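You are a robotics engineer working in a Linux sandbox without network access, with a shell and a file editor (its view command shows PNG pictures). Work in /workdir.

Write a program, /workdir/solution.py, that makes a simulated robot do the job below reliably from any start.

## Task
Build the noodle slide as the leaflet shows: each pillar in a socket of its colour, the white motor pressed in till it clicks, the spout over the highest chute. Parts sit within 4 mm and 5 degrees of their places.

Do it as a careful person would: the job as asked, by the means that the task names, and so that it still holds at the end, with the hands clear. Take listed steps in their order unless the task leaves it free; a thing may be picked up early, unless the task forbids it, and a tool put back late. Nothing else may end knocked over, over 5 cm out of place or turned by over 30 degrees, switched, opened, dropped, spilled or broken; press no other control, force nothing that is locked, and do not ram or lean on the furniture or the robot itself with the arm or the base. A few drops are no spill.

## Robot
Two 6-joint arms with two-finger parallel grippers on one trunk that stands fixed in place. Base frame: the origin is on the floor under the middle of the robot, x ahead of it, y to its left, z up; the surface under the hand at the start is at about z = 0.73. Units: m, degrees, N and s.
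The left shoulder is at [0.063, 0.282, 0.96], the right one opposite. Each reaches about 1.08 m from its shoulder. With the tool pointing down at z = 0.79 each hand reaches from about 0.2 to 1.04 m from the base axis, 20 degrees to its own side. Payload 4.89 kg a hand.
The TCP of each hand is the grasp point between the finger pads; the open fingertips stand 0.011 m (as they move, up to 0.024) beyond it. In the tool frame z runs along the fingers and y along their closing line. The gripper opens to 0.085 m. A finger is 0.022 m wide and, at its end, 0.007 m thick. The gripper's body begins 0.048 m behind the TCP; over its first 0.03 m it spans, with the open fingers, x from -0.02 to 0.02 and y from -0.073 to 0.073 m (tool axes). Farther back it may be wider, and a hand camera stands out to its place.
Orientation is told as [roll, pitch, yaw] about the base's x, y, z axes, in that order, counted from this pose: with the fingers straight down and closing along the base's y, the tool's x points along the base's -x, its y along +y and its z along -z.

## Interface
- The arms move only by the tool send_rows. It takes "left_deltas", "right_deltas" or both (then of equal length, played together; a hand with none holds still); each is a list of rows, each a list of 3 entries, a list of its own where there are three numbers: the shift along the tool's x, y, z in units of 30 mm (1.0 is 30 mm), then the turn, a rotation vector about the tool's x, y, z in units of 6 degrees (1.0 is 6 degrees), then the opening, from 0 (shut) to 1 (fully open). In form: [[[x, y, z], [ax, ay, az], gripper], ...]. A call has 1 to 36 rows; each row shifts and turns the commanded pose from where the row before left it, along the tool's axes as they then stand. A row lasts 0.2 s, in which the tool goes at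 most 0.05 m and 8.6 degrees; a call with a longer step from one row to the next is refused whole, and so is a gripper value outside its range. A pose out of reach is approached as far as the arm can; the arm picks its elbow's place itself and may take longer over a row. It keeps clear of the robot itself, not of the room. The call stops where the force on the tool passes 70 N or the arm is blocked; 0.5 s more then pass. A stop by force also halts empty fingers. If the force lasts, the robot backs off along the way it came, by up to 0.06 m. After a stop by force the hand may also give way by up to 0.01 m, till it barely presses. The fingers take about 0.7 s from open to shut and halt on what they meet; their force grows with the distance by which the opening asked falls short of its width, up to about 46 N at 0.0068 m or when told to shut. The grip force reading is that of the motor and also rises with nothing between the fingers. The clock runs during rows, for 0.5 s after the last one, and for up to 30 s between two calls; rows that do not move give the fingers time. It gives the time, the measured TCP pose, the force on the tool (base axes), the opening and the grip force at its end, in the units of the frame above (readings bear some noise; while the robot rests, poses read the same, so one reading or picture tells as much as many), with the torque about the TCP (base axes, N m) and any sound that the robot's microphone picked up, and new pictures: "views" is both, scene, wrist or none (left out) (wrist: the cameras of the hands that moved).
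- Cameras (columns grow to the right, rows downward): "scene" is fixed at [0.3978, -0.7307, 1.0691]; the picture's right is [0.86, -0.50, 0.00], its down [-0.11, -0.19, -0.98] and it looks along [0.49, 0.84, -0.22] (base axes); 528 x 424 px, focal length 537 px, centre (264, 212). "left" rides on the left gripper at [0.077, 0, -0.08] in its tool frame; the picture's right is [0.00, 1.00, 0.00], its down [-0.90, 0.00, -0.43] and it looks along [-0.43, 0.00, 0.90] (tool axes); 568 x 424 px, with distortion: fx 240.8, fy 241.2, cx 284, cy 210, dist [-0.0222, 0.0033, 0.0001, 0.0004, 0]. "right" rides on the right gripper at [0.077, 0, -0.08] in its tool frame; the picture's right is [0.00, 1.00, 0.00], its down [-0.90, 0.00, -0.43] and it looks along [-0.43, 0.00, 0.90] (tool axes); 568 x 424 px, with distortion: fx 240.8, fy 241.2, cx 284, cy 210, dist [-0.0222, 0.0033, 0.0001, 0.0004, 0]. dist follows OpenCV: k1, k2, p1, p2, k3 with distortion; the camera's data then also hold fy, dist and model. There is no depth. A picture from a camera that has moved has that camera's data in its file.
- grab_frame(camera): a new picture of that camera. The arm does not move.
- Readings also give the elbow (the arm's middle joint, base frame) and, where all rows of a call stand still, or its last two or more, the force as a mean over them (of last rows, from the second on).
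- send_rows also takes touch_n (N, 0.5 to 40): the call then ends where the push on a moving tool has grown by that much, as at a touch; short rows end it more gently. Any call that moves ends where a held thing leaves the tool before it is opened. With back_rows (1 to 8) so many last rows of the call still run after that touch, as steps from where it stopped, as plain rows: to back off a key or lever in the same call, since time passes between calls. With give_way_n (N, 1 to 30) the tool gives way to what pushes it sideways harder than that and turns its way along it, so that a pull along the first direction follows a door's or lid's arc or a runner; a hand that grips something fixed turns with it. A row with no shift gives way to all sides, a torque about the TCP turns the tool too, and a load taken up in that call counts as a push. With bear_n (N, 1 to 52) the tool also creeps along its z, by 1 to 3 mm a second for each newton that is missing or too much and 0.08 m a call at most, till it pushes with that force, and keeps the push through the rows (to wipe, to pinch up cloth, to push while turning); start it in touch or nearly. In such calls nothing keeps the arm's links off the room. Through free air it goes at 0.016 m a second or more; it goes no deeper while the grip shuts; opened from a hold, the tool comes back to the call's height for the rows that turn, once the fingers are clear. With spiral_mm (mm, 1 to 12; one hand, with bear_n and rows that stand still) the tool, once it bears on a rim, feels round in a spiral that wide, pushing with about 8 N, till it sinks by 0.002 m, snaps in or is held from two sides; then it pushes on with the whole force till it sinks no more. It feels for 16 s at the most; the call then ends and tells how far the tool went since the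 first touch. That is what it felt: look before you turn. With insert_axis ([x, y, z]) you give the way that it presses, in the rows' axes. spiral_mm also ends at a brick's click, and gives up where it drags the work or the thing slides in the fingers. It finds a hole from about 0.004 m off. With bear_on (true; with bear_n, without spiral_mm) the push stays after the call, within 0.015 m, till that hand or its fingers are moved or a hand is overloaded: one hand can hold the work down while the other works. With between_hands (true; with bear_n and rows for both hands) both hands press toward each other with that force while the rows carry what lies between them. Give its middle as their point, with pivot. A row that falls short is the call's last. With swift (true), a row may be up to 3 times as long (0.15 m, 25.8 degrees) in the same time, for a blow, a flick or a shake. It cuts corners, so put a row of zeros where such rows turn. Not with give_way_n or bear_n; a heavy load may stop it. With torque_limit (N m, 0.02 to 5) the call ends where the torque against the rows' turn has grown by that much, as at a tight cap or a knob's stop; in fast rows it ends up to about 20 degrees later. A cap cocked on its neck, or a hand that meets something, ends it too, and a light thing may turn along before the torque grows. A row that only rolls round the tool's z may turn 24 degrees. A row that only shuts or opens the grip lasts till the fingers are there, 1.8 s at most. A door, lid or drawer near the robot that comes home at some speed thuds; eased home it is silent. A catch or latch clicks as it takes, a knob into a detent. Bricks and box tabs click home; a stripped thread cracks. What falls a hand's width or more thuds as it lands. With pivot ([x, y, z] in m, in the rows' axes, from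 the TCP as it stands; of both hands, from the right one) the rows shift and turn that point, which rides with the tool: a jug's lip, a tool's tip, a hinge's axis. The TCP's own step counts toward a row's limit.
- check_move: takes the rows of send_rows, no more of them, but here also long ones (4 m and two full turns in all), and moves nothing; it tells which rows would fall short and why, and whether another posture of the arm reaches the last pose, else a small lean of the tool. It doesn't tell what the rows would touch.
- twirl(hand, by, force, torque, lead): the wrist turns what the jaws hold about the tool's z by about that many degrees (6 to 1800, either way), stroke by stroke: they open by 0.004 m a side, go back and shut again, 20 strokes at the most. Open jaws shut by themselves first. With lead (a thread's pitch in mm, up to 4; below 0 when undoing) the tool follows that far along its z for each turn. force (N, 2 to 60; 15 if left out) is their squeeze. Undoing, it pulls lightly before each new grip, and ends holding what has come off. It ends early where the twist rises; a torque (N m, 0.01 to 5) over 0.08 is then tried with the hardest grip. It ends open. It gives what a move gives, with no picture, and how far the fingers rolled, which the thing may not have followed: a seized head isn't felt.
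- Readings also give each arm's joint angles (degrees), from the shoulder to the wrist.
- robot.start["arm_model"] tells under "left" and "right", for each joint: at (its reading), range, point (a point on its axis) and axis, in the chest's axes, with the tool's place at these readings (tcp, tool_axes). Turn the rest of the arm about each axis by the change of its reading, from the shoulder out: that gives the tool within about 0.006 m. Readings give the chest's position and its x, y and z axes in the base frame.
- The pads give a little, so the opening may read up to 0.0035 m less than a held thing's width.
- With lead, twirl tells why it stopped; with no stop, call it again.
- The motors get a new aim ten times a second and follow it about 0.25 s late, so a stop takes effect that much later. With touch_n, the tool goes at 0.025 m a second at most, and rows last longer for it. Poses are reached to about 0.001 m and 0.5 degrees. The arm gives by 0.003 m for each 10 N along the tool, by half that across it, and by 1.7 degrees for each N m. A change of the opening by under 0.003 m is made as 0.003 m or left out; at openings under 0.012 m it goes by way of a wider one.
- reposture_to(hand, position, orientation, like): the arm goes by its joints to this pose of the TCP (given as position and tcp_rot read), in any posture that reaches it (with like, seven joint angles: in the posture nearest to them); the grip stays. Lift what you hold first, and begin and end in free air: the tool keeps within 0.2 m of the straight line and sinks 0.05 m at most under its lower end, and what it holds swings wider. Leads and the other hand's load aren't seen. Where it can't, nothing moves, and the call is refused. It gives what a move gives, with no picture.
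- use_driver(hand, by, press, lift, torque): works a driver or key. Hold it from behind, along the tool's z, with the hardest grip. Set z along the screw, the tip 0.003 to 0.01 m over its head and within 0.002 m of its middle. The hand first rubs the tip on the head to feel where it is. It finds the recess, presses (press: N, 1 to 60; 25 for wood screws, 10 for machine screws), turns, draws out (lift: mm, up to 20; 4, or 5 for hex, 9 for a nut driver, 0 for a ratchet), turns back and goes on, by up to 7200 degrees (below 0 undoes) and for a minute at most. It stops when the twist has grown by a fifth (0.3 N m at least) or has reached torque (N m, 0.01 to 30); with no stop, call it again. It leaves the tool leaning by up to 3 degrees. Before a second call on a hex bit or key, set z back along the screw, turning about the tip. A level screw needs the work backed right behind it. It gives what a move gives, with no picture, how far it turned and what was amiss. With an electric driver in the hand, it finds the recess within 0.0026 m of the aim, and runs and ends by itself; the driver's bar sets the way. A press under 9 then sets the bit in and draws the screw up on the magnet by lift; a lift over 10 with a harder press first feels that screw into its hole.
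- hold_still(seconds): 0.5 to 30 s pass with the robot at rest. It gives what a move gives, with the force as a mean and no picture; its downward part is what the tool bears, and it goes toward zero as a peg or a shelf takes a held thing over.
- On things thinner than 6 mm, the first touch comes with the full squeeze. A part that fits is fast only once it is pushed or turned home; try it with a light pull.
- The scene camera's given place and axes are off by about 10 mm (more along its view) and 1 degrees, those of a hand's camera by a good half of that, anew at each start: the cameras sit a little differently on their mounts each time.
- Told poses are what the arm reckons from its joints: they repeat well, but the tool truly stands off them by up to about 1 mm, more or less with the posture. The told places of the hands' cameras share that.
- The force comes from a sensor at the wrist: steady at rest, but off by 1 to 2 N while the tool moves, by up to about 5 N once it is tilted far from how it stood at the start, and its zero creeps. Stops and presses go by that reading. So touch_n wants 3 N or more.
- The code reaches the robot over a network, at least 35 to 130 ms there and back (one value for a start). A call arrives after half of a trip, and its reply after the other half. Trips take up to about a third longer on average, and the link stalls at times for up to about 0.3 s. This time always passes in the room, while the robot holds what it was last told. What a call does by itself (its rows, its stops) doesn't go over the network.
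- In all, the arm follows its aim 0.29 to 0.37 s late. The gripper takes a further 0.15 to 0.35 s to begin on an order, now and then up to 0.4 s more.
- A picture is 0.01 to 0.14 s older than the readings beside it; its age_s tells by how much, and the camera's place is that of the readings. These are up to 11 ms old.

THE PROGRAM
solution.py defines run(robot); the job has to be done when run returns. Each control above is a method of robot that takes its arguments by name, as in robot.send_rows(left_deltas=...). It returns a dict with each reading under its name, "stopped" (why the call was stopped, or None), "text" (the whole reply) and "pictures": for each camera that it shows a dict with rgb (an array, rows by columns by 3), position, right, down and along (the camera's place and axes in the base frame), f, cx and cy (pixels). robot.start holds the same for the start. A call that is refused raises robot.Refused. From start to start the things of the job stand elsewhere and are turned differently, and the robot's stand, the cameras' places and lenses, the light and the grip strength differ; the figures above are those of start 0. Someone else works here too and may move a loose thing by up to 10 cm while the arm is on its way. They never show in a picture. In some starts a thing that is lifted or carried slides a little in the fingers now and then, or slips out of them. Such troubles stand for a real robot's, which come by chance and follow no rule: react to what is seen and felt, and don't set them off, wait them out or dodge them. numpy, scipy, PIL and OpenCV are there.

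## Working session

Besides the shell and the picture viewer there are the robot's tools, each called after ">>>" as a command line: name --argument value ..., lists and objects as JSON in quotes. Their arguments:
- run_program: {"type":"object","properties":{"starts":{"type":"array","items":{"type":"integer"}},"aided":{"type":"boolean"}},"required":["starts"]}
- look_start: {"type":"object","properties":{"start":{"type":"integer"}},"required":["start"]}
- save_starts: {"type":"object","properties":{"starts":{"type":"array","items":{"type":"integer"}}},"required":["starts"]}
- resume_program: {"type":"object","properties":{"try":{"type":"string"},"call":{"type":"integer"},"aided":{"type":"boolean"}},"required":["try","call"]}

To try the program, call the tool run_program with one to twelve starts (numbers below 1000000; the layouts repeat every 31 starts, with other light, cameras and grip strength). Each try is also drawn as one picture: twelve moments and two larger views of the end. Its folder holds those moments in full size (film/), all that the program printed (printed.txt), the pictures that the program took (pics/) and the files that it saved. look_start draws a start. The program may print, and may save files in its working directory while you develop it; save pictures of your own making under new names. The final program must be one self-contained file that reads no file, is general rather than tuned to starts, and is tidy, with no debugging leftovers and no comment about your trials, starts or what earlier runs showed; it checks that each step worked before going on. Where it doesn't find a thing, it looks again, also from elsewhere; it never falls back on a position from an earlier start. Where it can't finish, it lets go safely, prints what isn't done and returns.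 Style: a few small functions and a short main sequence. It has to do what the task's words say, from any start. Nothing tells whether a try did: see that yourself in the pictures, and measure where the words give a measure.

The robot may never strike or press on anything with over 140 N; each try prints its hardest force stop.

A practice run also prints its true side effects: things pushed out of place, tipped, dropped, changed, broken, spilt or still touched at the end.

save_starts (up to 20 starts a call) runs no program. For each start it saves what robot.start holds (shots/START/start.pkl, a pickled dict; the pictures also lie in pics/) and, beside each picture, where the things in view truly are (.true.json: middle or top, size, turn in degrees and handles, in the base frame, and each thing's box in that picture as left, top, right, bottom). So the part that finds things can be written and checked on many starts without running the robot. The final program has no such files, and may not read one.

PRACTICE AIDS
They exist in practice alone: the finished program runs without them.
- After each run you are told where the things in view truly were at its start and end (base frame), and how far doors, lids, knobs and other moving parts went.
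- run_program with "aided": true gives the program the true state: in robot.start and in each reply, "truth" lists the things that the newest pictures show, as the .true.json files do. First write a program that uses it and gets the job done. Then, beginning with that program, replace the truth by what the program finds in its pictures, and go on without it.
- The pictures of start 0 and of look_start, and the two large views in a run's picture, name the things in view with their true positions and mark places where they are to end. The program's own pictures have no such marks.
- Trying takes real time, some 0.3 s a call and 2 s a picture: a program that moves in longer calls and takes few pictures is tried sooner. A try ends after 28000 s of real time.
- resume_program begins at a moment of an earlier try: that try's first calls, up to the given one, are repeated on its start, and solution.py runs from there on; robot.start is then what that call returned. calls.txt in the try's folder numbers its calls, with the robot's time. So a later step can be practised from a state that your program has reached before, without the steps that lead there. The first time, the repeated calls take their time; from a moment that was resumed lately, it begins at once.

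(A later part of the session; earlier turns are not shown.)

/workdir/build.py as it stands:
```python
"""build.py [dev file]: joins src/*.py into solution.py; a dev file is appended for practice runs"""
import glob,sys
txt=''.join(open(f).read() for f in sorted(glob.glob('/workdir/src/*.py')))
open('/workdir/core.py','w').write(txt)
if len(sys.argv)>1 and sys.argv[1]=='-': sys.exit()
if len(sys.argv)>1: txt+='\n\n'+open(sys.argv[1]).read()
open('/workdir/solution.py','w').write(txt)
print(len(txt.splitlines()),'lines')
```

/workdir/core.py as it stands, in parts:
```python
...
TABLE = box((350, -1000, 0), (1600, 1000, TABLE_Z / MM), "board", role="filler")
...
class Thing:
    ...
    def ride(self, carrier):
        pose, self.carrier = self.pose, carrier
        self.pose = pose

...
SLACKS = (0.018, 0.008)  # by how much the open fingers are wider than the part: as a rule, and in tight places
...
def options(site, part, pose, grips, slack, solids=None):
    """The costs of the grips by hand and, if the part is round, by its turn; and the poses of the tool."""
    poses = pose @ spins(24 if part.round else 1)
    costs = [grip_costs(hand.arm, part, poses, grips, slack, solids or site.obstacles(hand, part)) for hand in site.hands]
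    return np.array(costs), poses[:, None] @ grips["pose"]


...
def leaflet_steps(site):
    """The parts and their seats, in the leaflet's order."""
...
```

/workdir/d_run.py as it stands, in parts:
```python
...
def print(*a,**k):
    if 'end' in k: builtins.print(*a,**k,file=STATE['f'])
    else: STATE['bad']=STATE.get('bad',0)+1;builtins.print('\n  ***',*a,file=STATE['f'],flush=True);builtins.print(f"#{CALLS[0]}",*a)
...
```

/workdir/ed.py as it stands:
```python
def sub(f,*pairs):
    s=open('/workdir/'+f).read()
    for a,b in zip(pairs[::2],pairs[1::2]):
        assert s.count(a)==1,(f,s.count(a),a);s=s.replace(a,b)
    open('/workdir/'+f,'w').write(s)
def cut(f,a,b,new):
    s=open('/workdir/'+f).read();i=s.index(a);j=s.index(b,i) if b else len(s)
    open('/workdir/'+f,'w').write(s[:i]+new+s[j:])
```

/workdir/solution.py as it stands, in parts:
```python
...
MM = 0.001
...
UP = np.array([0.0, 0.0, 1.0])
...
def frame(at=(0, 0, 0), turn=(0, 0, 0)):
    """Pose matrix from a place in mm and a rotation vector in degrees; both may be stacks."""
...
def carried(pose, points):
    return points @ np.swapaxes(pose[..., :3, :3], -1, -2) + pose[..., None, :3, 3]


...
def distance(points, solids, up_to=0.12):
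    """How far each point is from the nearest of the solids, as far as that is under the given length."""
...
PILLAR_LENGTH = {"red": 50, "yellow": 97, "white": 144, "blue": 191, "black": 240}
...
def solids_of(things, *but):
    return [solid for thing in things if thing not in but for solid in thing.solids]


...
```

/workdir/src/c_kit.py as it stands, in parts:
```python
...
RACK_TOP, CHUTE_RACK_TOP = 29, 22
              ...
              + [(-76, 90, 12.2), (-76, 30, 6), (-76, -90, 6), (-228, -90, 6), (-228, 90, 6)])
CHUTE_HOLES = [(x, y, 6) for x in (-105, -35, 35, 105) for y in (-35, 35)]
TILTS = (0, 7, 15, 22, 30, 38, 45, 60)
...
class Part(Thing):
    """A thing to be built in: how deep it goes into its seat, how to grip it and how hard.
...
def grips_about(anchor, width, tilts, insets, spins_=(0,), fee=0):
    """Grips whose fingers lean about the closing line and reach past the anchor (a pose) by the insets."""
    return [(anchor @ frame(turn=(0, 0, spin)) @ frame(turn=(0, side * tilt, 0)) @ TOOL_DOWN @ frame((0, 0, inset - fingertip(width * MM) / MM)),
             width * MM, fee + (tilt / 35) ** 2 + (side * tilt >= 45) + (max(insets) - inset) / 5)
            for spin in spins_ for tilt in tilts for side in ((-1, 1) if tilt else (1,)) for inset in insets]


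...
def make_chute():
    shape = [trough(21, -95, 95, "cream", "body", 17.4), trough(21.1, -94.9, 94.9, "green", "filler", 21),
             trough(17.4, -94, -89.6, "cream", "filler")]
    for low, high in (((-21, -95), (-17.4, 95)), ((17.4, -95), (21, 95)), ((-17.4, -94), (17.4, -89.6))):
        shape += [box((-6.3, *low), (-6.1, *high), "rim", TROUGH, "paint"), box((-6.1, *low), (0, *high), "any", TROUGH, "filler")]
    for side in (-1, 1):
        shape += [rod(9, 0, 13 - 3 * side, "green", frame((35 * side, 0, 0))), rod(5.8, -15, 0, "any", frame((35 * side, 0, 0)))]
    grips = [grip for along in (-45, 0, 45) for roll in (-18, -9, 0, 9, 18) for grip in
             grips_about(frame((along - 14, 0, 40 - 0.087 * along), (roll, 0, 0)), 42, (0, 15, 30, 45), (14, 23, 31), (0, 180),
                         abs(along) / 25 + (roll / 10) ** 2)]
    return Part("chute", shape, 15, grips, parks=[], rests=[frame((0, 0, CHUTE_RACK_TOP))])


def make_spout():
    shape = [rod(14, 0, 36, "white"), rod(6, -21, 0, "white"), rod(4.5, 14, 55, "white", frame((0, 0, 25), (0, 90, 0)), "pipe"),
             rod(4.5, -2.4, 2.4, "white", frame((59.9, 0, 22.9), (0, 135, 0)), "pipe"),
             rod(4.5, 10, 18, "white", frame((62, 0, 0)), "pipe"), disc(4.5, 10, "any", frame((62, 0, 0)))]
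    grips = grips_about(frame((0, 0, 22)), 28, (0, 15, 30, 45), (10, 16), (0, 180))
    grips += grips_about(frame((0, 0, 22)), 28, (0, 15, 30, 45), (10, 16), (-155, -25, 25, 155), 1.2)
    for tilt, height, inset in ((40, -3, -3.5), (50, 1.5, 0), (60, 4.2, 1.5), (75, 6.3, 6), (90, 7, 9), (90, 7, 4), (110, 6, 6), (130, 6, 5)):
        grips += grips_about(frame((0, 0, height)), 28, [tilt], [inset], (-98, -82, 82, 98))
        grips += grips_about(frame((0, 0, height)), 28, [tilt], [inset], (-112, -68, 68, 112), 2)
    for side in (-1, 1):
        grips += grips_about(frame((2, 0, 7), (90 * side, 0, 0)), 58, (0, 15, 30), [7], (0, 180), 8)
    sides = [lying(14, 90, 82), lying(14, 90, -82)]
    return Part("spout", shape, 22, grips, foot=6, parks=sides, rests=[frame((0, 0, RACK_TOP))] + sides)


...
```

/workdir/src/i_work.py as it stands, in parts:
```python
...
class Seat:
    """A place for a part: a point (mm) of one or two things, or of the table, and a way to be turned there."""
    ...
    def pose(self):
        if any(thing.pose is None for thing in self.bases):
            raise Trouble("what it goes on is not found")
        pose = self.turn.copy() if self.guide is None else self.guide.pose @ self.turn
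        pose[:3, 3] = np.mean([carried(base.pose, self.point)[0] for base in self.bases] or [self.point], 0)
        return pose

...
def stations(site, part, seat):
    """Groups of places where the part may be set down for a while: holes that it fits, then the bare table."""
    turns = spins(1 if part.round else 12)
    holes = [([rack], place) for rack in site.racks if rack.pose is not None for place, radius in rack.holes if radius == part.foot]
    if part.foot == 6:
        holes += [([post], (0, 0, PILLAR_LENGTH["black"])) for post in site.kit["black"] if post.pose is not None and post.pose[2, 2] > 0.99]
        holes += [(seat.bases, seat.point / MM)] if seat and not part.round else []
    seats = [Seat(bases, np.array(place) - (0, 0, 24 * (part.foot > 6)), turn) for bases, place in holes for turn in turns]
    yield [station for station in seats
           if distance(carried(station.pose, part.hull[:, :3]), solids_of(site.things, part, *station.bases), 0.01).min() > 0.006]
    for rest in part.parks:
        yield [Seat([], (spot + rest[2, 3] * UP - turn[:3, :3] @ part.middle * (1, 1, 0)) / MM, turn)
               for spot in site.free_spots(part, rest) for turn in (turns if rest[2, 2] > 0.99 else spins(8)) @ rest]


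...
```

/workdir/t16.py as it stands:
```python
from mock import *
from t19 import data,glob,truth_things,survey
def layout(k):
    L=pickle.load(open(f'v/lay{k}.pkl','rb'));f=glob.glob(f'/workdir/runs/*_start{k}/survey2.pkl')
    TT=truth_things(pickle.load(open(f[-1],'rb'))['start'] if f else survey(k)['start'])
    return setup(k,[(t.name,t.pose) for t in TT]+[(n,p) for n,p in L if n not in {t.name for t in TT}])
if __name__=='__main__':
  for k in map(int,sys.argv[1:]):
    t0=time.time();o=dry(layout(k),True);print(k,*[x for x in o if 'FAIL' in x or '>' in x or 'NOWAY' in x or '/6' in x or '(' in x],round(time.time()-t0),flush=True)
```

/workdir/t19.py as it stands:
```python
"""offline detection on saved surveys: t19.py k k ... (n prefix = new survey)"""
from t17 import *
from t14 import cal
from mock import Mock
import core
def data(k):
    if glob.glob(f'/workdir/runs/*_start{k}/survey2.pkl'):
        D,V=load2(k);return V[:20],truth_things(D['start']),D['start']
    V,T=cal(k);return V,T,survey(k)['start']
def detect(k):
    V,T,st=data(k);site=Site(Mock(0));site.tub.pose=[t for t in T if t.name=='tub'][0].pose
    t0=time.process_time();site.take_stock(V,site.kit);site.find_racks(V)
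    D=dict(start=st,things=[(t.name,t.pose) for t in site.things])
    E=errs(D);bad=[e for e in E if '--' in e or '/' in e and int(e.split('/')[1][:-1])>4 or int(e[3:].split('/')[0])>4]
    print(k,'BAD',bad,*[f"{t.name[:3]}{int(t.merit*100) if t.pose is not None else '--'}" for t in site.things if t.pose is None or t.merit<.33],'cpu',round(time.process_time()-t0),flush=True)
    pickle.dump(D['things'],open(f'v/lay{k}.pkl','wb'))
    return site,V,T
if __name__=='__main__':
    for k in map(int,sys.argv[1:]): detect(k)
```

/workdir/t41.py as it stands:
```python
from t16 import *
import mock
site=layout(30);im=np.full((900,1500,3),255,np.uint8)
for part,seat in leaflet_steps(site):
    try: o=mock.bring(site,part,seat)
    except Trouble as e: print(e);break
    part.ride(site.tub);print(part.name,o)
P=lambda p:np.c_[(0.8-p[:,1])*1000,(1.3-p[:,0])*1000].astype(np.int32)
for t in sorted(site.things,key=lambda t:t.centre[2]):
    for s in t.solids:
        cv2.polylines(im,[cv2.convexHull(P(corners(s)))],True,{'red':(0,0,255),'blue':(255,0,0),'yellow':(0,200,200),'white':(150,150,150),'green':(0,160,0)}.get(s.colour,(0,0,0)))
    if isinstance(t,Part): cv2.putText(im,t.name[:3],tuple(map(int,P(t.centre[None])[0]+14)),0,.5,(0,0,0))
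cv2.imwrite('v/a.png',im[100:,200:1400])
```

```bash
cd /workdir && cat > /tmp/e1.py <<'EOF'
from ed import *
sub('src/i_work.py',
'''    if part.foot == 6:
        holes += [([post], (0, 0, PILLAR_LENGTH["black"])) for post in site.kit["black"] if post.pose is not None and post.pose[2, 2] > 0.99]
        holes += [(seat.bases, seat.point / MM)] if seat and not part.round else []
''','''    if part.name == "spout" and seat:
        holes += [([post], (0, 0, PILLAR_LENGTH["black"])) for post in site.kit["black"]
                  if post.pose is not None and distance(post.pose[:3, 3] + 0.01 * UP, site.racks[0].solids) == 0]
        holes.append((seat.bases, seat.point / MM))
''')
EOF
PYTHONPATH=. python /tmp/e1.py && python build.py - && export OMP_NUM_THREADS=1 && (python t16.py 29 7 > o1.txt 2>&1 & python t16.py 30 > o2.txt 2>&1; wait); cat o1.txt o2.txt; python build.py d_run.py; cp solution.py keep_016.py
```

```text
29 red:{blar7/7>table>}{blur0/0>pillar >}r30/30(25s) spo:r40/50>riser>l30/30 52
7 spo:r40/50>black p>r30/30(11s) 29
Traceback (most recent call last):
  File "/workdir/t16.py", line 9, in <module>
    t0=time.time();o=dry(layout(k),True);print(k,*[x for x in o if 'FAIL' in x or '>' in x or 'NOWAY' in x or '/6' in x or '(' in x],round(time.time()-t0),flush=True)
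                     ~~~^^^^^^^^^^^^^^^^
  File "/workdir/mock.py", line 31, in dry
    try: o=bring(site,part,seat)
           ~~~~~^^^^^^^^^^^^^^^^
  File "/workdir/mock.py", line 19, in bring
    th,st=in_the_way(site,part,seat);o+='{'+th.name[:3]+bring(site,th,st)+'}';continue
          ~~~~~~~~~~^^^^^^^^^^^^^^^^
  File "/workdir/core.py", line 1362, in in_the_way
    for station in itertools.chain.from_iterable(stations(site, thing, None)):
                   ~~~~~~~~~~~~~~~~~~~~~~~~~~~~~^^^^^^^^^^^^^^^^^^^^^^^^^^^^^
  File "/workdir/core.py", line 1301, in stations
    for spot in site.free_spots(part, rest) for turn in (turns if rest[2, 2] > 0.99 else spins(8)) @ rest]
                ~~~~~~~~~~~~~~~^^^^^^^^^^^^
  File "/workdir/core.py", line 1109, in free_spots
    grid = np.mgrid[low[0]:high[0]:0.01, low[1]:high[1]:0.01, :1].reshape(3, -1).T
           ~~~~~~~~^^^^^^^^^^^^^^^^^^^^^^^^^^^^^^^^^^^^^^^^^^^^^^
ValueError: negative dimensions are not allowed
1694 lines
```

```bash
cd /workdir && cat > /tmp/e1.py <<'EOF'
from ed import *
sub('src/h_site.py',
'''            grid = np.mgrid[low[0]:high[0]:0.01, low[1]:high[1]:0.01, :1].reshape(3, -1).T
            grid = carried(board.pose, grid + board.high[2] * UP)
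            found += zip(grid, distance(grid + 0.01 * UP, solids_of(self.things, part, rack), 0.2) - footprint)
''','''            if (low < high)[:2].all():
                grid = carried(board.pose, np.mgrid[low[0]:high[0]:0.01, low[1]:high[1]:0.01, :1].reshape(3, -1).T + board.high[2] * UP)
                found += zip(grid, distance(grid + 0.01 * UP, solids_of(self.things, part, rack), 0.2) - footprint)
''')
EOF
PYTHONPATH=. python /tmp/e1.py && python build.py - && export OMP_NUM_THREADS=1 && python t16.py 30; python build.py d_run.py; cp solution.py keep_016.py
```

```text
30 red:{blar7/7>table>}{blur7/7>table>}{blur7/7>table>}{whir0/0>table>}{whir7/7>table>}{risr0/0>pillar >}{risr60/30>table>}r45/45>pillar >r15/15(48s) chu:FAIL ris:l60/60 ris:r30/60>pillar >l30/30 spo:l40/50>riser>l45/45(10s) 79
1694 lines
```

```bash
cd /workdir && OMP_NUM_THREADS=1 python t41.py
```

```text
basket l30/30
motor l22/22
red pillar r30/30
red pillar {blar7/7>table>}{blur7/7>table>}{blur7/7>table>}{whir0/0>table>}{whir7/7>table>}{risr0/0>pillar >}{risr60/30>table>}r45/45>pillar >r15/15
chute l0/0
yellow pillar r15/15
yellow pillar r0/0
chute l0/0
white pillar r7/7
white pillar r7/7
chute l30/30
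blue pillar l45/45
blue pillar l30/30
no grip reaches both the part and its seat
```

View /workdir/v/a.png

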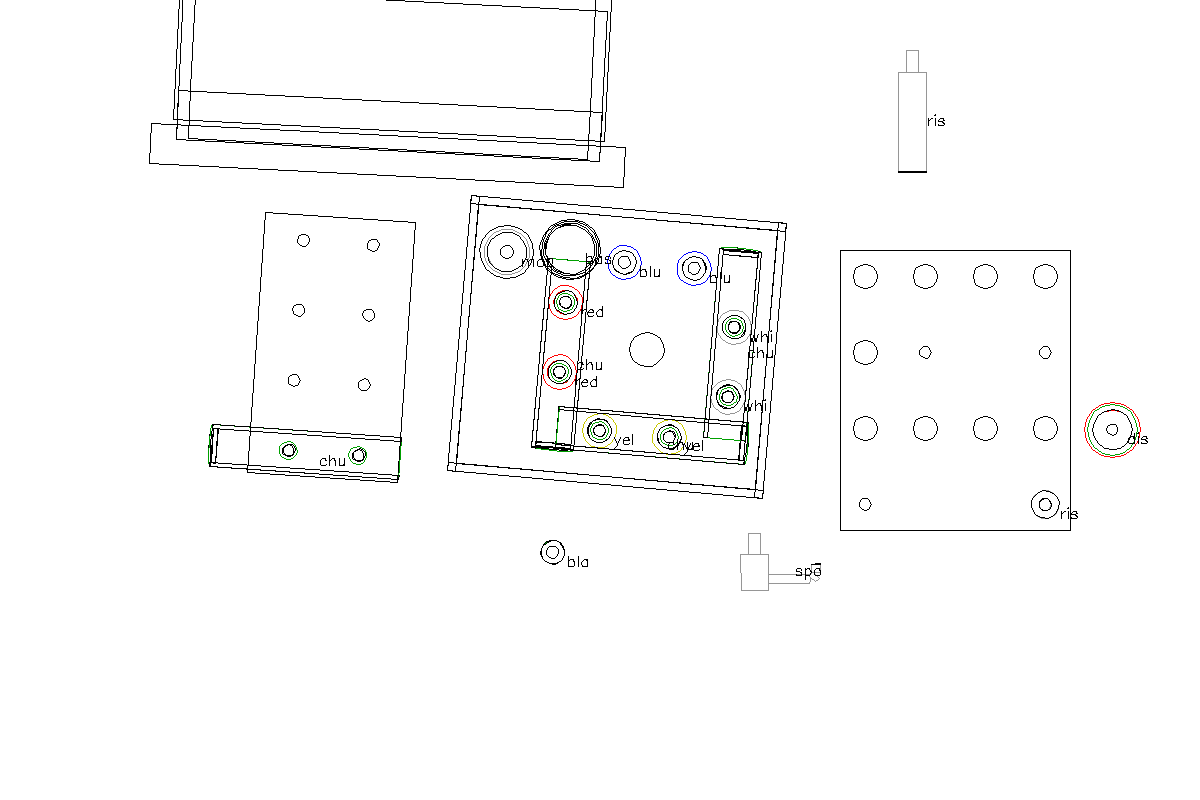

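```bash
cd /workdir && cat > t42.py <<'EOF'
from t16 import *
site=layout(30);S=leaflet_steps(site)
for part,seat in S[:13]: part.pose=seat.pose;part.ride(site.tub)
part,seat=S[13];print(len(part.grips),seat.pose[:3,3],part.pose[:3,3])
roll=np.degrees(np.arcsin(part.grips['pose'][:,2,1])).round()
for sl in SLACKS:
  for nm,pose in (('seat',seat.pose),('part',part.pose)):
    for sol in (None,[TABLE]):
        c,_=options(site,part,pose,part.grips,sl,sol)
        print(sl,nm,sol is None,[{int(r):int(np.isfinite(c[h,0,roll==r]).sum()) for r in np.unique(roll)} for h in (0,1)])
EOF
OMP_NUM_THREADS=1 python t42.py
```

```text
167 [ 0.93 -0.06  0.93] [0.96 0.26 0.75]
0.018 seat True [{-9: 1, 0: 12, 9: 1}, {-9: 0, 0: 0, 9: 0}]
0.018 seat False [{-9: 1, 0: 12, 9: 1}, {-9: 0, 0: 0, 9: 0}]
0.018 part True [{-9: 0, 0: 0, 9: 0}, {-9: 11, 0: 58, 9: 11}]
0.018 part False [{-9: 0, 0: 0, 9: 0}, {-9: 12, 0: 58, 9: 12}]
0.008 seat True [{-9: 1, 0: 12, 9: 1}, {-9: 0, 0: 0, 9: 0}]
0.008 seat False [{-9: 1, 0: 12, 9: 1}, {-9: 0, 0: 0, 9: 0}]
0.008 part True [{-9: 0, 0: 0, 9: 0}, {-9: 11, 0: 58, 9: 11}]
0.008 part False [{-9: 0, 0: 0, 9: 0}, {-9: 12, 0: 58, 9: 12}]
```

```bash
cd /workdir && cat > /tmp/e1.py <<'EOF'
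from ed import *
cut('src/c_kit.py','    grips = [grip for along in (-45, 0, 45)','\n\ndef make_spout','''    grips = [grip for along in (-45, 0, 45) for roll in range(-30, 31, 10) for grip in
             grips_about(frame((along - 14, 0, 34.1 - 0.087 * along), (roll, 0, 0)), 42, (0, 15, 30, 45), (9, 17, 25), (0, 180),
                         abs(along) / 25 + abs(roll) / 7)]
    return Part("chute", shape, 15, grips, parks=[frame((0, 0, 15))], rests=[frame((0, 0, CHUTE_RACK_TOP))])
''')
sub('src/c_kit.py','CHUTE_HOLES = [(x, y, 6) for x in (-105, -35, 35, 105) for y in (-35, 35)]','CHUTE_ROWS = (-105, -35, 35, 105)\nCHUTE_HOLES = [(x, y, 6) for x in CHUTE_ROWS for y in (-35, 35)]')
sub('src/i_work.py','''    yield [station for station in seats
''','''    if part.name == "chute" and site.racks[1].pose is not None:
        seats = [Seat(site.racks[1:], (x, 0, CHUTE_RACK_TOP), frame(turn=turn * UP), site.racks[1]) for x in CHUTE_ROWS for turn in (-90, 90)]
    yield [station for station in seats
''')
EOF
PYTHONPATH=. python /tmp/e1.py && python build.py - && export OMP_NUM_THREADS=1 && python t42.py && (python t16.py 29 19 > o1.txt 2>&1 & python t16.py 30 > o2.txt 2>&1; wait); cat o1.txt o2.txt; python build.py d_run.py; cp solution.py keep_016.py
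```

```text
709 [ 0.93 -0.06  0.93] [0.96 0.26 0.75]
0.018 seat True [{-30: 33, -20: 20, -10: 19, 0: 14, 10: 21, 20: 22, 30: 36}, {-30: 24, -20: 8, -10: 0, 0: 0, 10: 0, 20: 7, 30: 24}]
0.018 seat False [{-30: 36, -20: 22, -10: 19, 0: 14, 10: 21, 20: 24, 30: 39}, {-30: 25, -20: 8, -10: 0, 0: 0, 10: 0, 20: 7, 30: 24}]
0.018 part True [{-30: 0, -20: 0, -10: 0, 0: 0, 10: 0, 20: 0, 30: 0}, {-30: 29, -20: 29, -10: 50, 0: 54, 10: 50, 20: 32, 30: 32}]
0.018 part False [{-30: 0, -20: 0, -10: 0, 0: 0, 10: 0, 20: 0, 30: 0}, {-30: 50, -20: 39, -10: 55, 0: 54, 10: 54, 20: 40, 30: 52}]
0.008 seat True [{-30: 33, -20: 20, -10: 19, 0: 14, 10: 21, 20: 22, 30: 36}, {-30: 24, -20: 8, -10: 0, 0: 0, 10: 0, 20: 7, 30: 24}]
0.008 seat False [{-30: 36, -20: 22, -10: 19, 0: 14, 10: 21, 20: 24, 30: 39}, {-30: 25, -20: 8, -10: 0, 0: 0, 10: 0, 20: 7, 30: 24}]
0.008 part True [{-30: 0, -20: 0, -10: 0, 0: 0, 10: 0, 20: 0, 30: 0}, {-30: 31, -20: 30, -10: 50, 0: 54, 10: 50, 20: 33, 30: 35}]
0.008 part False [{-30: 0, -20: 0, -10: 0, 0: 0, 10: 0, 20: 0, 30: 0}, {-30: 50, -20: 39, -10: 55, 0: 54, 10: 54, 20: 40, 30: 52}]
29 red:{blar7/7>table>}{blur0/0>pillar >}r30/30(23s) spo:r40/50>riser>l30/30 50
19 spo:r40/40>table>l40/50>riser>l0/0(29s) 48
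30 red:{blar7/7>table>}{blur7/7>table>}{blur7/7>table>}{whir0/0>table>}{whir7/7>table>}{risr0/0>pillar >}{risr60/30>table>}r45/45>pillar >r15/15(47s) ris:l60/60 ris:r30/60>pillar >l30/30 spo:l40/50>riser>l45/45 75
1697 lines
```

>>> run_program --starts '[6,15,2,12,30,19,16,18]' --aided true

```text
start 6: the program crashed; ended at 1083 s after 507 calls; force stops 0; side effects: none; picture: runs/016_start6/film.png
truly, at the start (base frame, m): noodle slide tub middle [0.676, 0.037, 0.748], turned -95.0 degrees; blue-banded pillar middle [0.76, -0.195, 0.83], turned -84.0 degrees; blue-banded pillar middle [0.778, -0.374, 0.83], turned -84.0 degrees; bamboo chute middle [0.609, 0.344, 0.768], turned -78.0 degrees; white-banded pillar middle [0.684, -0.202, 0.807], turned -84.0 degrees; white-banded pillar middle [0.772, -0.314, 0.807], turned -84.0 degrees; bamboo chute middle [0.677, 0.359, 0.768], turned -78.0 degrees; yellow-banded pillar middle [0.615, -0.27, 0.783], turned -84.0 degrees; yellow-banded pillar middle [0.627, -0.389, 0.783], turned -84.0 degrees; bamboo chute middle [0.746, 0.373, 0.768], turned -78.0 degrees; red-banded pillar middle [0.47, 0.058, 0.755], turned 11.0 degrees; red-banded pillar middle [0.474, -0.353, 0.755], turned -172.0 degrees; bamboo chute middle [0.814, 0.388, 0.768], turned -78.0 degrees; riser pipe middle [0.691, -0.262, 0.798], turned -84.0 degrees; riser pipe middle [0.703, -0.382, 0.798], turned -84.0 degrees; noodle basket middle [0.518, 0.268, 0.75], turned -100.0 degrees
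truly, at the end (base frame, m): noodle slide tub middle [0.676, 0.037, 0.748], turned -95.0 degrees; blue-banded pillar middle [0.761, 0.031, 0.837], turned -14.0 degrees; blue-banded pillar middle [0.755, -0.039, 0.837], turned 15.0 degrees; bamboo chute middle [0.76, 0.014, 0.95], turned -95.0 degrees; white-banded pillar middle [0.696, -0.08, 0.814], turned -44.0 degrees; white-banded pillar middle [0.627, -0.074, 0.814], turned 31.0 degrees; bamboo chute middle [0.68, -0.079, 0.903], turned 175.0 degrees; yellow-banded pillar middle [0.587, -0.016, 0.79], turned -58.0 degrees; yellow-banded pillar middle [0.592, 0.054, 0.79], turned 11.0 degrees; bamboo chute middle [0.588, 0.001, 0.856], turned 86.0 degrees; red-banded pillar middle [0.72, 0.089, 0.767], turned 24.0 degrees; red-banded pillar middle [0.65, 0.095, 0.767], turned -132.0 degrees; bamboo chute middle [0.667, 0.093, 0.809], turned -5.0 degrees; riser pipe middle [0.77, 0.149, 0.931], turned -88.0 degrees; riser pipe middle [0.77, 0.148, 0.831], turned -104.0 degrees; noodle basket middle [0.774, 0.085, 0.762], turned -120.0 degrees
#494 dish: it has shifted; trying again
#496 dish: it has shifted; trying again
Traceback (most recent call last):
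  File "solution.py", line 1696, in run
    pickle.dump(dict(log=LOG,marks=STATE.get('marks'),start={k:v for k,v in robot.start.items() if k!='pictures'}),open('log.pkl','wb'))
    ~~~~~~~~~~~^^^^^^^^^^^^^^^^^^^^^^^^^^^^^^^^^^^^^^^^^^^^^^^^^^^^^^^^^^^^^^^^^^^^^^^^^^^^^^^^^^^^^^^^^^^^^^^^^^^^^^^^^^^^^^^^^^^^^^^^^
_pickle.PicklingError: Can't pickle <class '<run_path>.Solid'>: import of module '<run_path>' failed

start 15: the program crashed; ended at 1086 s after 501 calls; force stops 0; side effects: none; picture: runs/016_start15/film.png
truly, at the start (base frame, m): noodle slide tub middle [0.67, 0.11, 0.748], turned -90.0 degrees; blue-banded pillar middle [0.774, -0.115, 0.83], turned -90.0 degrees; blue-banded pillar middle [0.774, -0.295, 0.83], turned -90.0 degrees; bamboo chute middle [0.611, 0.438, 0.768], turned -85.0 degrees; white-banded pillar middle [0.698, -0.115, 0.807], turned -90.0 degrees; white-banded pillar middle [0.774, -0.235, 0.807], turned -90.0 degrees; bamboo chute middle [0.681, 0.444, 0.768], turned -85.0 degrees; yellow-banded pillar middle [0.622, -0.175, 0.783], turned -90.0 degrees; yellow-banded pillar middle [0.622, -0.295, 0.783], turned -90.0 degrees; bamboo chute middle [0.751, 0.45, 0.768], turned -85.0 degrees; red-banded pillar middle [0.881, 0.08, 0.755], turned 22.0 degrees; red-banded pillar middle [0.877, -0.226, 0.755], turned 103.0 degrees; bamboo chute middle [0.821, 0.456, 0.768], turned -85.0 degrees; riser pipe middle [0.698, -0.175, 0.798], turned -90.0 degrees; riser pipe middle [0.698, -0.295, 0.798], turned -90.0 degrees; noodle basket middle [0.52, 0.323, 0.75], turned -126.0 degrees
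truly, at the end (base frame, m): noodle slide tub middle [0.67, 0.11, 0.748], turned -90.0 degrees; blue-banded pillar middle [0.755, 0.11, 0.837], turned -75.0 degrees; blue-banded pillar middle [0.755, 0.04, 0.837], turned 0.0 degrees; bamboo chute middle [0.755, 0.093, 0.95], turned -90.0 degrees; white-banded pillar middle [0.7, -0.005, 0.814], turned -76.0 degrees; white-banded pillar middle [0.63, -0.005, 0.814], turned -45.0 degrees; bamboo chute middle [0.684, -0.005, 0.903], turned 180.0 degrees; yellow-banded pillar middle [0.585, 0.12, 0.79], turned -14.0 degrees; yellow-banded pillar middle [0.585, 0.05, 0.79], turned -60.0 degrees; bamboo chute middle [0.585, 0.067, 0.856], turned 90.0 degrees; red-banded pillar middle [0.64, 0.165, 0.767], turned 22.0 degrees; bamboo chute middle [0.657, 0.165, 0.809], turned 0.0 degrees; riser pipe middle [0.755, 0.228, 0.831], turned -89.0 degrees; riser pipe middle [0.755, 0.228, 0.931], turned -115.0 degrees; noodle basket middle [0.764, 0.165, 0.762], turned -82.0 degrees; water spout middle [0.755, 0.2, 0.999], turned -90.0 degrees
Traceback (most recent call last):
  File "solution.py", line 1696, in run
    pickle.dump(dict(log=LOG,marks=STATE.get('marks'),start={k:v for k,v in robot.start.items() if k!='pictures'}),open('log.pkl','wb'))
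    ~~~~~~~~~~~^^^^^^^^^^^^^^^^^^^^^^^^^^^^^^^^^^^^^^^^^^^^^^^^^^^^^^^^^^^^^^^^^^^^^^^^^^^^^^^^^^^^^^^^^^^^^^^^^^^^^^^^^^^^^^^^^^^^^^^^^
_pickle.PicklingError: Can't pickle <class '<run_path>.Solid'>: import of module '<run_path>' failed

start 2: the program crashed; ended at 252 s after 110 calls; force stops 0; side effects: none; picture: runs/016_start2/film.png
truly, at the start (base frame, m): noodle slide tub middle [0.768, 0.156, 0.748], turned -89.0 degrees; blue-banded pillar middle [0.9, -0.054, 0.83], turned -91.0 degrees; blue-banded pillar middle [0.896, -0.234, 0.83], turned -91.0 degrees; bamboo chute middle [0.63, 0.482, 0.768], turned -81.0 degrees; white-banded pillar middle [0.824, -0.052, 0.807], turned -91.0 degrees; white-banded pillar middle [0.897, -0.174, 0.807], turned -91.0 degrees; bamboo chute middle [0.699, 0.494, 0.768], turned -81.0 degrees; yellow-banded pillar middle [0.747, -0.11, 0.783], turned -91.0 degrees; yellow-banded pillar middle [0.744, -0.23, 0.783], turned -91.0 degrees; bamboo chute middle [0.768, 0.505, 0.768], turned -81.0 degrees; red-banded pillar middle [0.534, -0.054, 0.755], turned 41.0 degrees; red-banded pillar middle [0.857, -0.365, 0.755], turned -130.0 degrees; bamboo chute middle [0.837, 0.516, 0.768], turned -81.0 degrees; riser pipe middle [0.823, -0.112, 0.798], turned -91.0 degrees; riser pipe middle [0.82, -0.232, 0.798], turned -91.0 degrees; noodle basket middle [0.541, 0.528, 0.75], turned -17.0 degrees
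truly, at the end (base frame, m): noodle slide tub middle [0.768, 0.156, 0.748], turned -89.0 degrees; blue-banded pillar middle [0.9, -0.054, 0.83], turned -91.0 degrees; blue-banded pillar middle [0.896, -0.234, 0.83], turned -91.0 degrees; bamboo chute middle [0.63, 0.482, 0.768], turned -81.0 degrees; white-banded pillar middle [0.824, -0.052, 0.807], turned -91.0 degrees; white-banded pillar middle [0.897, -0.174, 0.807], turned -91.0 degrees; bamboo chute middle [0.699, 0.494, 0.768], turned -81.0 degrees; yellow-banded pillar middle [0.747, -0.11, 0.783], turned -91.0 degrees; yellow-banded pillar middle [0.744, -0.23, 0.783], turned -91.0 degrees; bamboo chute middle [0.768, 0.505, 0.768], turned -81.0 degrees; red-banded pillar middle [0.534, -0.054, 0.755], turned 41.0 degrees; red-banded pillar middle [0.857, -0.365, 0.755], turned -130.0 degrees; bamboo chute middle [0.837, 0.516, 0.768], turned -81.0 degrees; riser pipe middle [0.823, -0.112, 0.798], turned -91.0 degrees; riser pipe middle [0.82, -0.232, 0.798], turned -91.0 degrees; noodle basket middle [0.537, 0.525, 0.75], turned -28.0 degrees
#59 basket: it has shifted; trying again
#70 basket: the left hand did not arrive: out of reach; trying again
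#75 basket: it has shifted; trying again
#86 basket: it has shifted; trying again
#109 basket: it does not sit right; trying again
#110 enough
Traceback (most recent call last):
  File "solution.py", line 1696, in run
    pickle.dump(dict(log=LOG,marks=STATE.get('marks'),start={k:v for k,v in robot.start.items() if k!='pictures'}),open('log.pkl','wb'))
    ~~~~~~~~~~~^^^^^^^^^^^^^^^^^^^^^^^^^^^^^^^^^^^^^^^^^^^^^^^^^^^^^^^^^^^^^^^^^^^^^^^^^^^^^^^^^^^^^^^^^^^^^^^^^^^^^^^^^^^^^^^^^^^^^^^^^
_pickle.PicklingError: Can't pickle <class '<run_path>.Solid'>: import of module '<run_path>' failed

start 12: the program crashed; ended at 1902 s after 782 calls; force stops 0; side effects: slide spout is still touched; picture: runs/016_start12/film.png
truly, at the start (base frame, m): noodle slide tub middle [0.833, 0.133, 0.748], turned -86.0 degrees; blue-banded pillar middle [0.924, -0.115, 0.83], turned -90.0 degrees; blue-banded pillar middle [0.924, -0.295, 0.83], turned -90.0 degrees; bamboo chute middle [0.758, 0.452, 0.768], turned -95.0 degrees; white-banded pillar middle [0.848, -0.115, 0.807], turned -90.0 degrees; white-banded pillar middle [0.924, -0.235, 0.807], turned -90.0 degrees; bamboo chute middle [0.827, 0.445, 0.768], turned -95.0 degrees; yellow-banded pillar middle [0.772, -0.175, 0.783], turned -90.0 degrees; yellow-banded pillar middle [0.772, -0.295, 0.783], turned -90.0 degrees; bamboo chute middle [0.897, 0.439, 0.768], turned -95.0 degrees; red-banded pillar middle [0.993, -0.242, 0.755], turned -117.0 degrees; red-banded pillar middle [0.626, -0.215, 0.755], turned 136.0 degrees; bamboo chute middle [0.967, 0.433, 0.768], turned -95.0 degrees; riser pipe middle [0.848, -0.175, 0.798], turned -90.0 degrees; riser pipe middle [0.848, -0.295, 0.798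], turned -90.0 degrees; noodle basket middle [0.62, 0.196, 0.75], turned -131.0 degrees
truly, at the end (base frame, m): noodle slide tub middle [0.833, 0.133, 0.748], turned -86.0 degrees; blue-banded pillar middle [0.923, 0.069, 0.837], turned -131.0 degrees; blue-banded pillar middle [0.918, 0.139, 0.837], turned -56.0 degrees; bamboo chute middle [0.919, 0.122, 0.95], turned -86.0 degrees; white-banded pillar middle [0.871, 0.02, 0.814], turned -71.0 degrees; white-banded pillar middle [0.801, 0.015, 0.814], turned -116.0 degrees; bamboo chute middle [0.854, 0.019, 0.903], turned -176.0 degrees; yellow-banded pillar middle [0.753, 0.067, 0.79], turned -100.0 degrees; yellow-banded pillar middle [0.747, 0.137, 0.79], turned -26.0 degrees; bamboo chute middle [0.751, 0.084, 0.856], turned 95.0 degrees; red-banded pillar middle [0.869, 0.191, 0.767], turned 177.0 degrees; red-banded pillar middle [0.799, 0.186, 0.767], turned 170.0 degrees; bamboo chute middle [0.815, 0.186, 0.809], turned 4.0 degrees; riser pipe middle [0.909, 0.257, 0.931], turned -115.0 degrees; riser pipe middle [0.909, 0.257, 0.831], turned -86.0 degrees; noodle basket middle [0.921, 0.194, 0.762], turned -82.0 degrees
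#782 enough
Traceback (most recent call last):
  File "solution.py", line 1696, in run
    pickle.dump(dict(log=LOG,marks=STATE.get('marks'),start={k:v for k,v in robot.start.items() if k!='pictures'}),open('log.pkl','wb'))
    ~~~~~~~~~~~^^^^^^^^^^^^^^^^^^^^^^^^^^^^^^^^^^^^^^^^^^^^^^^^^^^^^^^^^^^^^^^^^^^^^^^^^^^^^^^^^^^^^^^^^^^^^^^^^^^^^^^^^^^^^^^^^^^^^^^^^
_pickle.PicklingError: Can't pickle <class '<run_path>.Solid'>: import of module '<run_path>' failed

start 30: the program crashed; ended at 550 s after 241 calls; force stops 0; side effects: none; picture: runs/016_start30/film.png
truly, at the start (base frame, m): noodle slide tub middle [0.853, -0.017, 0.748], turned -95.0 degrees; blue-banded pillar middle [0.924, -0.265, 0.83], turned -90.0 degrees; blue-banded pillar middle [0.924, -0.445, 0.83], turned -90.0 degrees; bamboo chute middle [0.748, 0.294, 0.768], turned -94.0 degrees; white-banded pillar middle [0.848, -0.265, 0.807], turned -90.0 degrees; white-banded pillar middle [0.924, -0.385, 0.807], turned -90.0 degrees; bamboo chute middle [0.818, 0.29, 0.768], turned -94.0 degrees; yellow-banded pillar middle [0.772, -0.325, 0.783], turned -90.0 degrees; yellow-banded pillar middle [0.772, -0.445, 0.783], turned -90.0 degrees; bamboo chute middle [0.888, 0.285, 0.768], turned -94.0 degrees; red-banded pillar middle [1.1, -0.163, 0.755], turned -122.0 degrees; red-banded pillar middle [1.048, -0.159, 0.755], turned -43.0 degrees; bamboo chute middle [0.958, 0.28, 0.768], turned -94.0 degrees; riser pipe middle [0.848, -0.325, 0.798], turned -90.0 degrees; riser pipe middle [0.848, -0.445, 0.798], turned -90.0 degrees; noodle basket middle [0.658, 0.294, 0.75], turned -27.0 degrees
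truly, at the end (base frame, m): noodle slide tub middle [0.851, -0.017, 0.748], turned -95.0 degrees; blue-banded pillar middle [0.924, -0.265, 0.83], turned -90.0 degrees; blue-banded pillar middle [0.924, -0.445, 0.83], turned -90.0 degrees; bamboo chute middle [0.748, 0.294, 0.768], turned -94.0 degrees; white-banded pillar middle [0.848, -0.265, 0.807], turned -90.0 degrees; white-banded pillar middle [0.924, -0.385, 0.807], turned -90.0 degrees; bamboo chute middle [0.818, 0.29, 0.768], turned -94.0 degrees; yellow-banded pillar middle [0.772, -0.325, 0.783], turned -90.0 degrees; yellow-banded pillar middle [0.772, -0.445, 0.783], turned -90.0 degrees; bamboo chute middle [0.888, 0.285, 0.768], turned -94.0 degrees; red-banded pillar middle [1.1, -0.163, 0.755], turned -122.0 degrees; red-banded pillar middle [1.048, -0.159, 0.755], turned -43.0 degrees; bamboo chute middle [0.958, 0.28, 0.768], turned -94.0 degrees; riser pipe middle [0.848, -0.325, 0.798], turned -90.0 degrees; riser pipe middle [0.848, -0.445, 0.798], turned -90.0 degrees; noodle basket middle [0.949, 0.03, 0.762], turned -17.0 degrees
#99 motor: the right hand did not arrive: out of reach; trying again
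#134 motor: the right hand did not arrive: out of reach; trying again
#169 motor: the right hand did not arrive: out of reach; trying again
#205 motor: the right hand did not arrive: out of reach; trying again
#240 motor: the right hand did not arrive: out of reach; trying again
#241 enough
Traceback (most recent call last):
  File "solution.py", line 1696, in run
    pickle.dump(dict(log=LOG,marks=STATE.get('marks'),start={k:v for k,v in robot.start.items() if k!='pictures'}),open('log.pkl','wb'))
    ~~~~~~~~~~~^^^^^^^^^^^^^^^^^^^^^^^^^^^^^^^^^^^^^^^^^^^^^^^^^^^^^^^^^^^^^^^^^^^^^^^^^^^^^^^^^^^^^^^^^^^^^^^^^^^^^^^^^^^^^^^^^^^^^^^^^
_pickle.PicklingError: Can't pickle <class '<run_path>.Solid'>: import of module '<run_path>' failed

start 19: the program crashed; ended at 1238 s after 520 calls; force stops 0; side effects: none; picture: runs/016_start19/film.png
truly, at the start (base frame, m): noodle slide tub middle [0.699, 0.059, 0.748], turned -88.0 degrees; blue-banded pillar middle [0.823, -0.153, 0.83], turned -92.0 degrees; blue-banded pillar middle [0.817, -0.333, 0.83], turned -92.0 degrees; bamboo chute middle [0.652, 0.492, 0.762], turned -95.0 degrees; white-banded pillar middle [0.747, -0.151, 0.807], turned -92.0 degrees; white-banded pillar middle [0.819, -0.273, 0.807], turned -92.0 degrees; bamboo chute middle [0.701, 0.359, 0.768], turned -89.0 degrees; yellow-banded pillar middle [0.669, -0.208, 0.783], turned -92.0 degrees; yellow-banded pillar middle [0.665, -0.328, 0.783], turned -92.0 degrees; bamboo chute middle [0.771, 0.36, 0.768], turned -89.0 degrees; red-banded pillar middle [0.89, -0.299, 0.755], turned -93.0 degrees; red-banded pillar middle [0.914, -0.071, 0.755], turned 33.0 degrees; bamboo chute middle [0.879, 0.277, 0.761], turned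 90.0 degrees; riser pipe middle [0.745, -0.211, 0.798], turned -92.0 degrees; riser pipe middle [0.741, -0.331, 0.798], turned -92.0 degrees; noodle basket middle [0.52, 0.363, 0.75], turned -101.0 degrees
truly, at the end (base frame, m): noodle slide tub middle [0.699, 0.059, 0.748], turned -88.0 degrees; blue-banded pillar middle [0.786, -0.007, 0.837], turned -149.0 degrees; blue-banded pillar middle [0.784, 0.063, 0.837], turned -45.0 degrees; bamboo chute middle [0.785, 0.046, 0.95], turned -88.0 degrees; white-banded pillar middle [0.733, -0.054, 0.814], turned -104.0 degrees; white-banded pillar middle [0.663, -0.058, 0.814], turned -45.0 degrees; bamboo chute middle [0.717, -0.055, 0.903], turned -178.0 degrees; yellow-banded pillar middle [0.613, 0.066, 0.79], turned 0.0 degrees; yellow-banded pillar middle [0.616, -0.004, 0.79], turned -60.0 degrees; bamboo chute middle [0.615, 0.013, 0.856], turned 92.0 degrees; red-banded pillar middle [0.736, 0.116, 0.767], turned 58.0 degrees; red-banded pillar middle [0.667, 0.113, 0.767], turned 50.0 degrees; bamboo chute middle [0.683, 0.114, 0.809], turned 2.0 degrees; riser pipe middle [0.778, 0.181, 0.831], turned -104.0 degrees; riser pipe middle [0.778, 0.181, 0.931], turned -105.0 degrees; noodle basket middle [0.79, 0.118, 0.762], turned -70.0 degrees
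#447 spout: it does not go in; trying again
Traceback (most recent call last):
  File "solution.py", line 1696, in run
    pickle.dump(dict(log=LOG,marks=STATE.get('marks'),start={k:v for k,v in robot.start.items() if k!='pictures'}),open('log.pkl','wb'))
    ~~~~~~~~~~~^^^^^^^^^^^^^^^^^^^^^^^^^^^^^^^^^^^^^^^^^^^^^^^^^^^^^^^^^^^^^^^^^^^^^^^^^^^^^^^^^^^^^^^^^^^^^^^^^^^^^^^^^^^^^^^^^^^^^^^^^
_pickle.PicklingError: Can't pickle <class '<run_path>.Solid'>: import of module '<run_path>' failed

start 16: the program crashed; ended at 1073 s after 522 calls; force stops 0; side effects: none; picture: runs/016_start16/film.png
truly, at the start (base frame, m): noodle slide tub middle [0.828, 0.093, 0.748], turned 2.0 degrees; blue-banded pillar middle [0.924, -0.165, 0.83], turned -90.0 degrees; blue-banded pillar middle [0.924, -0.345, 0.83], turned -90.0 degrees; bamboo chute middle [0.746, 0.373, 0.768], turned -73.0 degrees; white-banded pillar middle [0.848, -0.165, 0.807], turned -90.0 degrees; white-banded pillar middle [0.924, -0.285, 0.807], turned -90.0 degrees; bamboo chute middle [0.812, 0.394, 0.768], turned -73.0 degrees; yellow-banded pillar middle [0.772, -0.225, 0.783], turned -90.0 degrees; yellow-banded pillar middle [0.772, -0.345, 0.783], turned -90.0 degrees; bamboo chute middle [0.879, 0.415, 0.768], turned -73.0 degrees; red-banded pillar middle [0.634, -0.249, 0.755], turned 84.0 degrees; red-banded pillar middle [0.633, 0.002, 0.755], turned -133.0 degrees; bamboo chute middle [0.946, 0.436, 0.768], turned -73.0 degrees; riser pipe middle [0.848, -0.225, 0.798], turned -90.0 degrees; riser pipe middle [0.848, -0.345, 0.798], turned -90.0 degrees; noodle basket middle [0.639, 0.3, 0.75], turned 10.0 degrees
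truly, at the end (base frame, m): noodle slide tub middle [0.828, 0.093, 0.748], turned 2.0 degrees; blue-banded pillar middle [0.825, 0.177, 0.837], turned -28.0 degrees; blue-banded pillar middle [0.894, 0.18, 0.837], turned -73.0 degrees; bamboo chute middle [0.841, 0.178, 0.95], turned 2.0 degrees; white-banded pillar middle [0.944, 0.057, 0.814], turned -131.0 degrees; white-banded pillar middle [0.942, 0.127, 0.814], turned -88.0 degrees; bamboo chute middle [0.942, 0.111, 0.903], turned -88.0 degrees; yellow-banded pillar middle [0.89, 0.01, 0.79], turned -73.0 degrees; yellow-banded pillar middle [0.82, 0.008, 0.79], turned -89.0 degrees; bamboo chute middle [0.874, 0.01, 0.856], turned -178.0 degrees; red-banded pillar middle [0.774, 0.061, 0.767], turned 116.0 degrees; red-banded pillar middle [0.772, 0.131, 0.767], turned -179.0 degrees; bamboo chute middle [0.773, 0.078, 0.809], turned 92.0 degrees; riser pipe middle [0.707, 0.174, 0.831], turned -42.0 degrees; riser pipe middle [0.707, 0.173, 0.931], turned -58.0 degrees; noodle basket middle [0.77, 0.183, 0.762], turned -44.0 degrees
#74 motor: the left hand did not arrive: stopped in row 5 (left hand): the held thing left the tool; the commanded pose is now the measured one; trying again
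#74 motor: it has left the fingers; trying again
Traceback (most recent call last):
  File "solution.py", line 1696, in run
    pickle.dump(dict(log=LOG,marks=STATE.get('marks'),start={k:v for k,v in robot.start.items() if k!='pictures'}),open('log.pkl','wb'))
    ~~~~~~~~~~~^^^^^^^^^^^^^^^^^^^^^^^^^^^^^^^^^^^^^^^^^^^^^^^^^^^^^^^^^^^^^^^^^^^^^^^^^^^^^^^^^^^^^^^^^^^^^^^^^^^^^^^^^^^^^^^^^^^^^^^^^
_pickle.PicklingError: Can't pickle <class '<run_path>.Solid'>: import of module '<run_path>' failed

start 18: the program crashed; ended at 1021 s after 470 calls; force stops 0; side effects: none; picture: runs/016_start18/film.png
truly, at the start (base frame, m): noodle slide tub middle [0.67, 0.16, 0.748], turned -90.0 degrees; blue-banded pillar middle [0.82, -0.121, 0.83], turned -102.0 degrees; blue-banded pillar middle [0.781, -0.297, 0.83], turned -102.0 degrees; bamboo chute middle [0.622, 0.464, 0.768], turned -93.0 degrees; white-banded pillar middle [0.745, -0.105, 0.807], turned -102.0 degrees; white-banded pillar middle [0.794, -0.238, 0.807], turned -102.0 degrees; bamboo chute middle [0.691, 0.46, 0.768], turned -93.0 degrees; yellow-banded pillar middle [0.658, -0.147, 0.783], turned -102.0 degrees; yellow-banded pillar middle [0.632, -0.264, 0.783], turned -102.0 degrees; bamboo chute middle [0.761, 0.456, 0.768], turned -93.0 degrees; red-banded pillar middle [0.886, -0.109, 0.755], turned 107.0 degrees; red-banded pillar middle [0.636, -0.027, 0.755], turned 176.0 degrees; bamboo chute middle [0.831, 0.452, 0.768], turned -93.0 degrees; riser pipe middle [0.733, -0.163, 0.798], turned -102.0 degrees; riser pipe middle [0.707, -0.281, 0.798], turned -102.0 degrees; noodle basket middle [0.516, 0.393, 0.75], turned 73.0 degrees
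truly, at the end (base frame, m): noodle slide tub middle [0.67, 0.16, 0.748], turned -90.0 degrees; blue-banded pillar middle [0.755, 0.09, 0.837], turned -148.0 degrees; blue-banded pillar middle [0.755, 0.16, 0.837], turned -57.0 degrees; bamboo chute middle [0.755, 0.143, 0.95], turned -90.0 degrees; white-banded pillar middle [0.7, 0.045, 0.814], turned -73.0 degrees; white-banded pillar middle [0.63, 0.045, 0.814], turned 47.0 degrees; bamboo chute middle [0.684, 0.044, 0.903], turned 180.0 degrees; yellow-banded pillar middle [0.585, 0.17, 0.79], turned -27.0 degrees; yellow-banded pillar middle [0.585, 0.1, 0.79], turned -59.0 degrees; bamboo chute middle [0.585, 0.117, 0.856], turned 90.0 degrees; red-banded pillar middle [0.64, 0.215, 0.767], turned -177.0 degrees; bamboo chute middle [0.657, 0.214, 0.809], turned 0.0 degrees; riser pipe middle [0.755, 0.278, 0.831], turned -118.0 degrees; riser pipe middle [0.755, 0.278, 0.931], turned -117.0 degrees; noodle basket middle [0.763, 0.215, 0.762], turned 88.0 degrees; water spout middle [0.755, 0.251, 0.999], turned -90.0 degrees
#459 dish: it has shifted; trying again
Traceback (most recent call last):
  File "solution.py", line 1696, in run
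    pickle.dump(dict(log=LOG,marks=STATE.get('marks'),start={k:v for k,v in robot.start.items() if k!='pictures'}),open('log.pkl','wb'))
    ~~~~~~~~~~~^^^^^^^^^^^^^^^^^^^^^^^^^^^^^^^^^^^^^^^^^^^^^^^^^^^^^^^^^^^^^^^^^^^^^^^^^^^^^^^^^^^^^^^^^^^^^^^^^^^^^^^^^^^^^^^^^^^^^^^^^
_pickle.PicklingError: Can't pickle <class '<run_path>.Solid'>: import of module '<run_path>' failed
```

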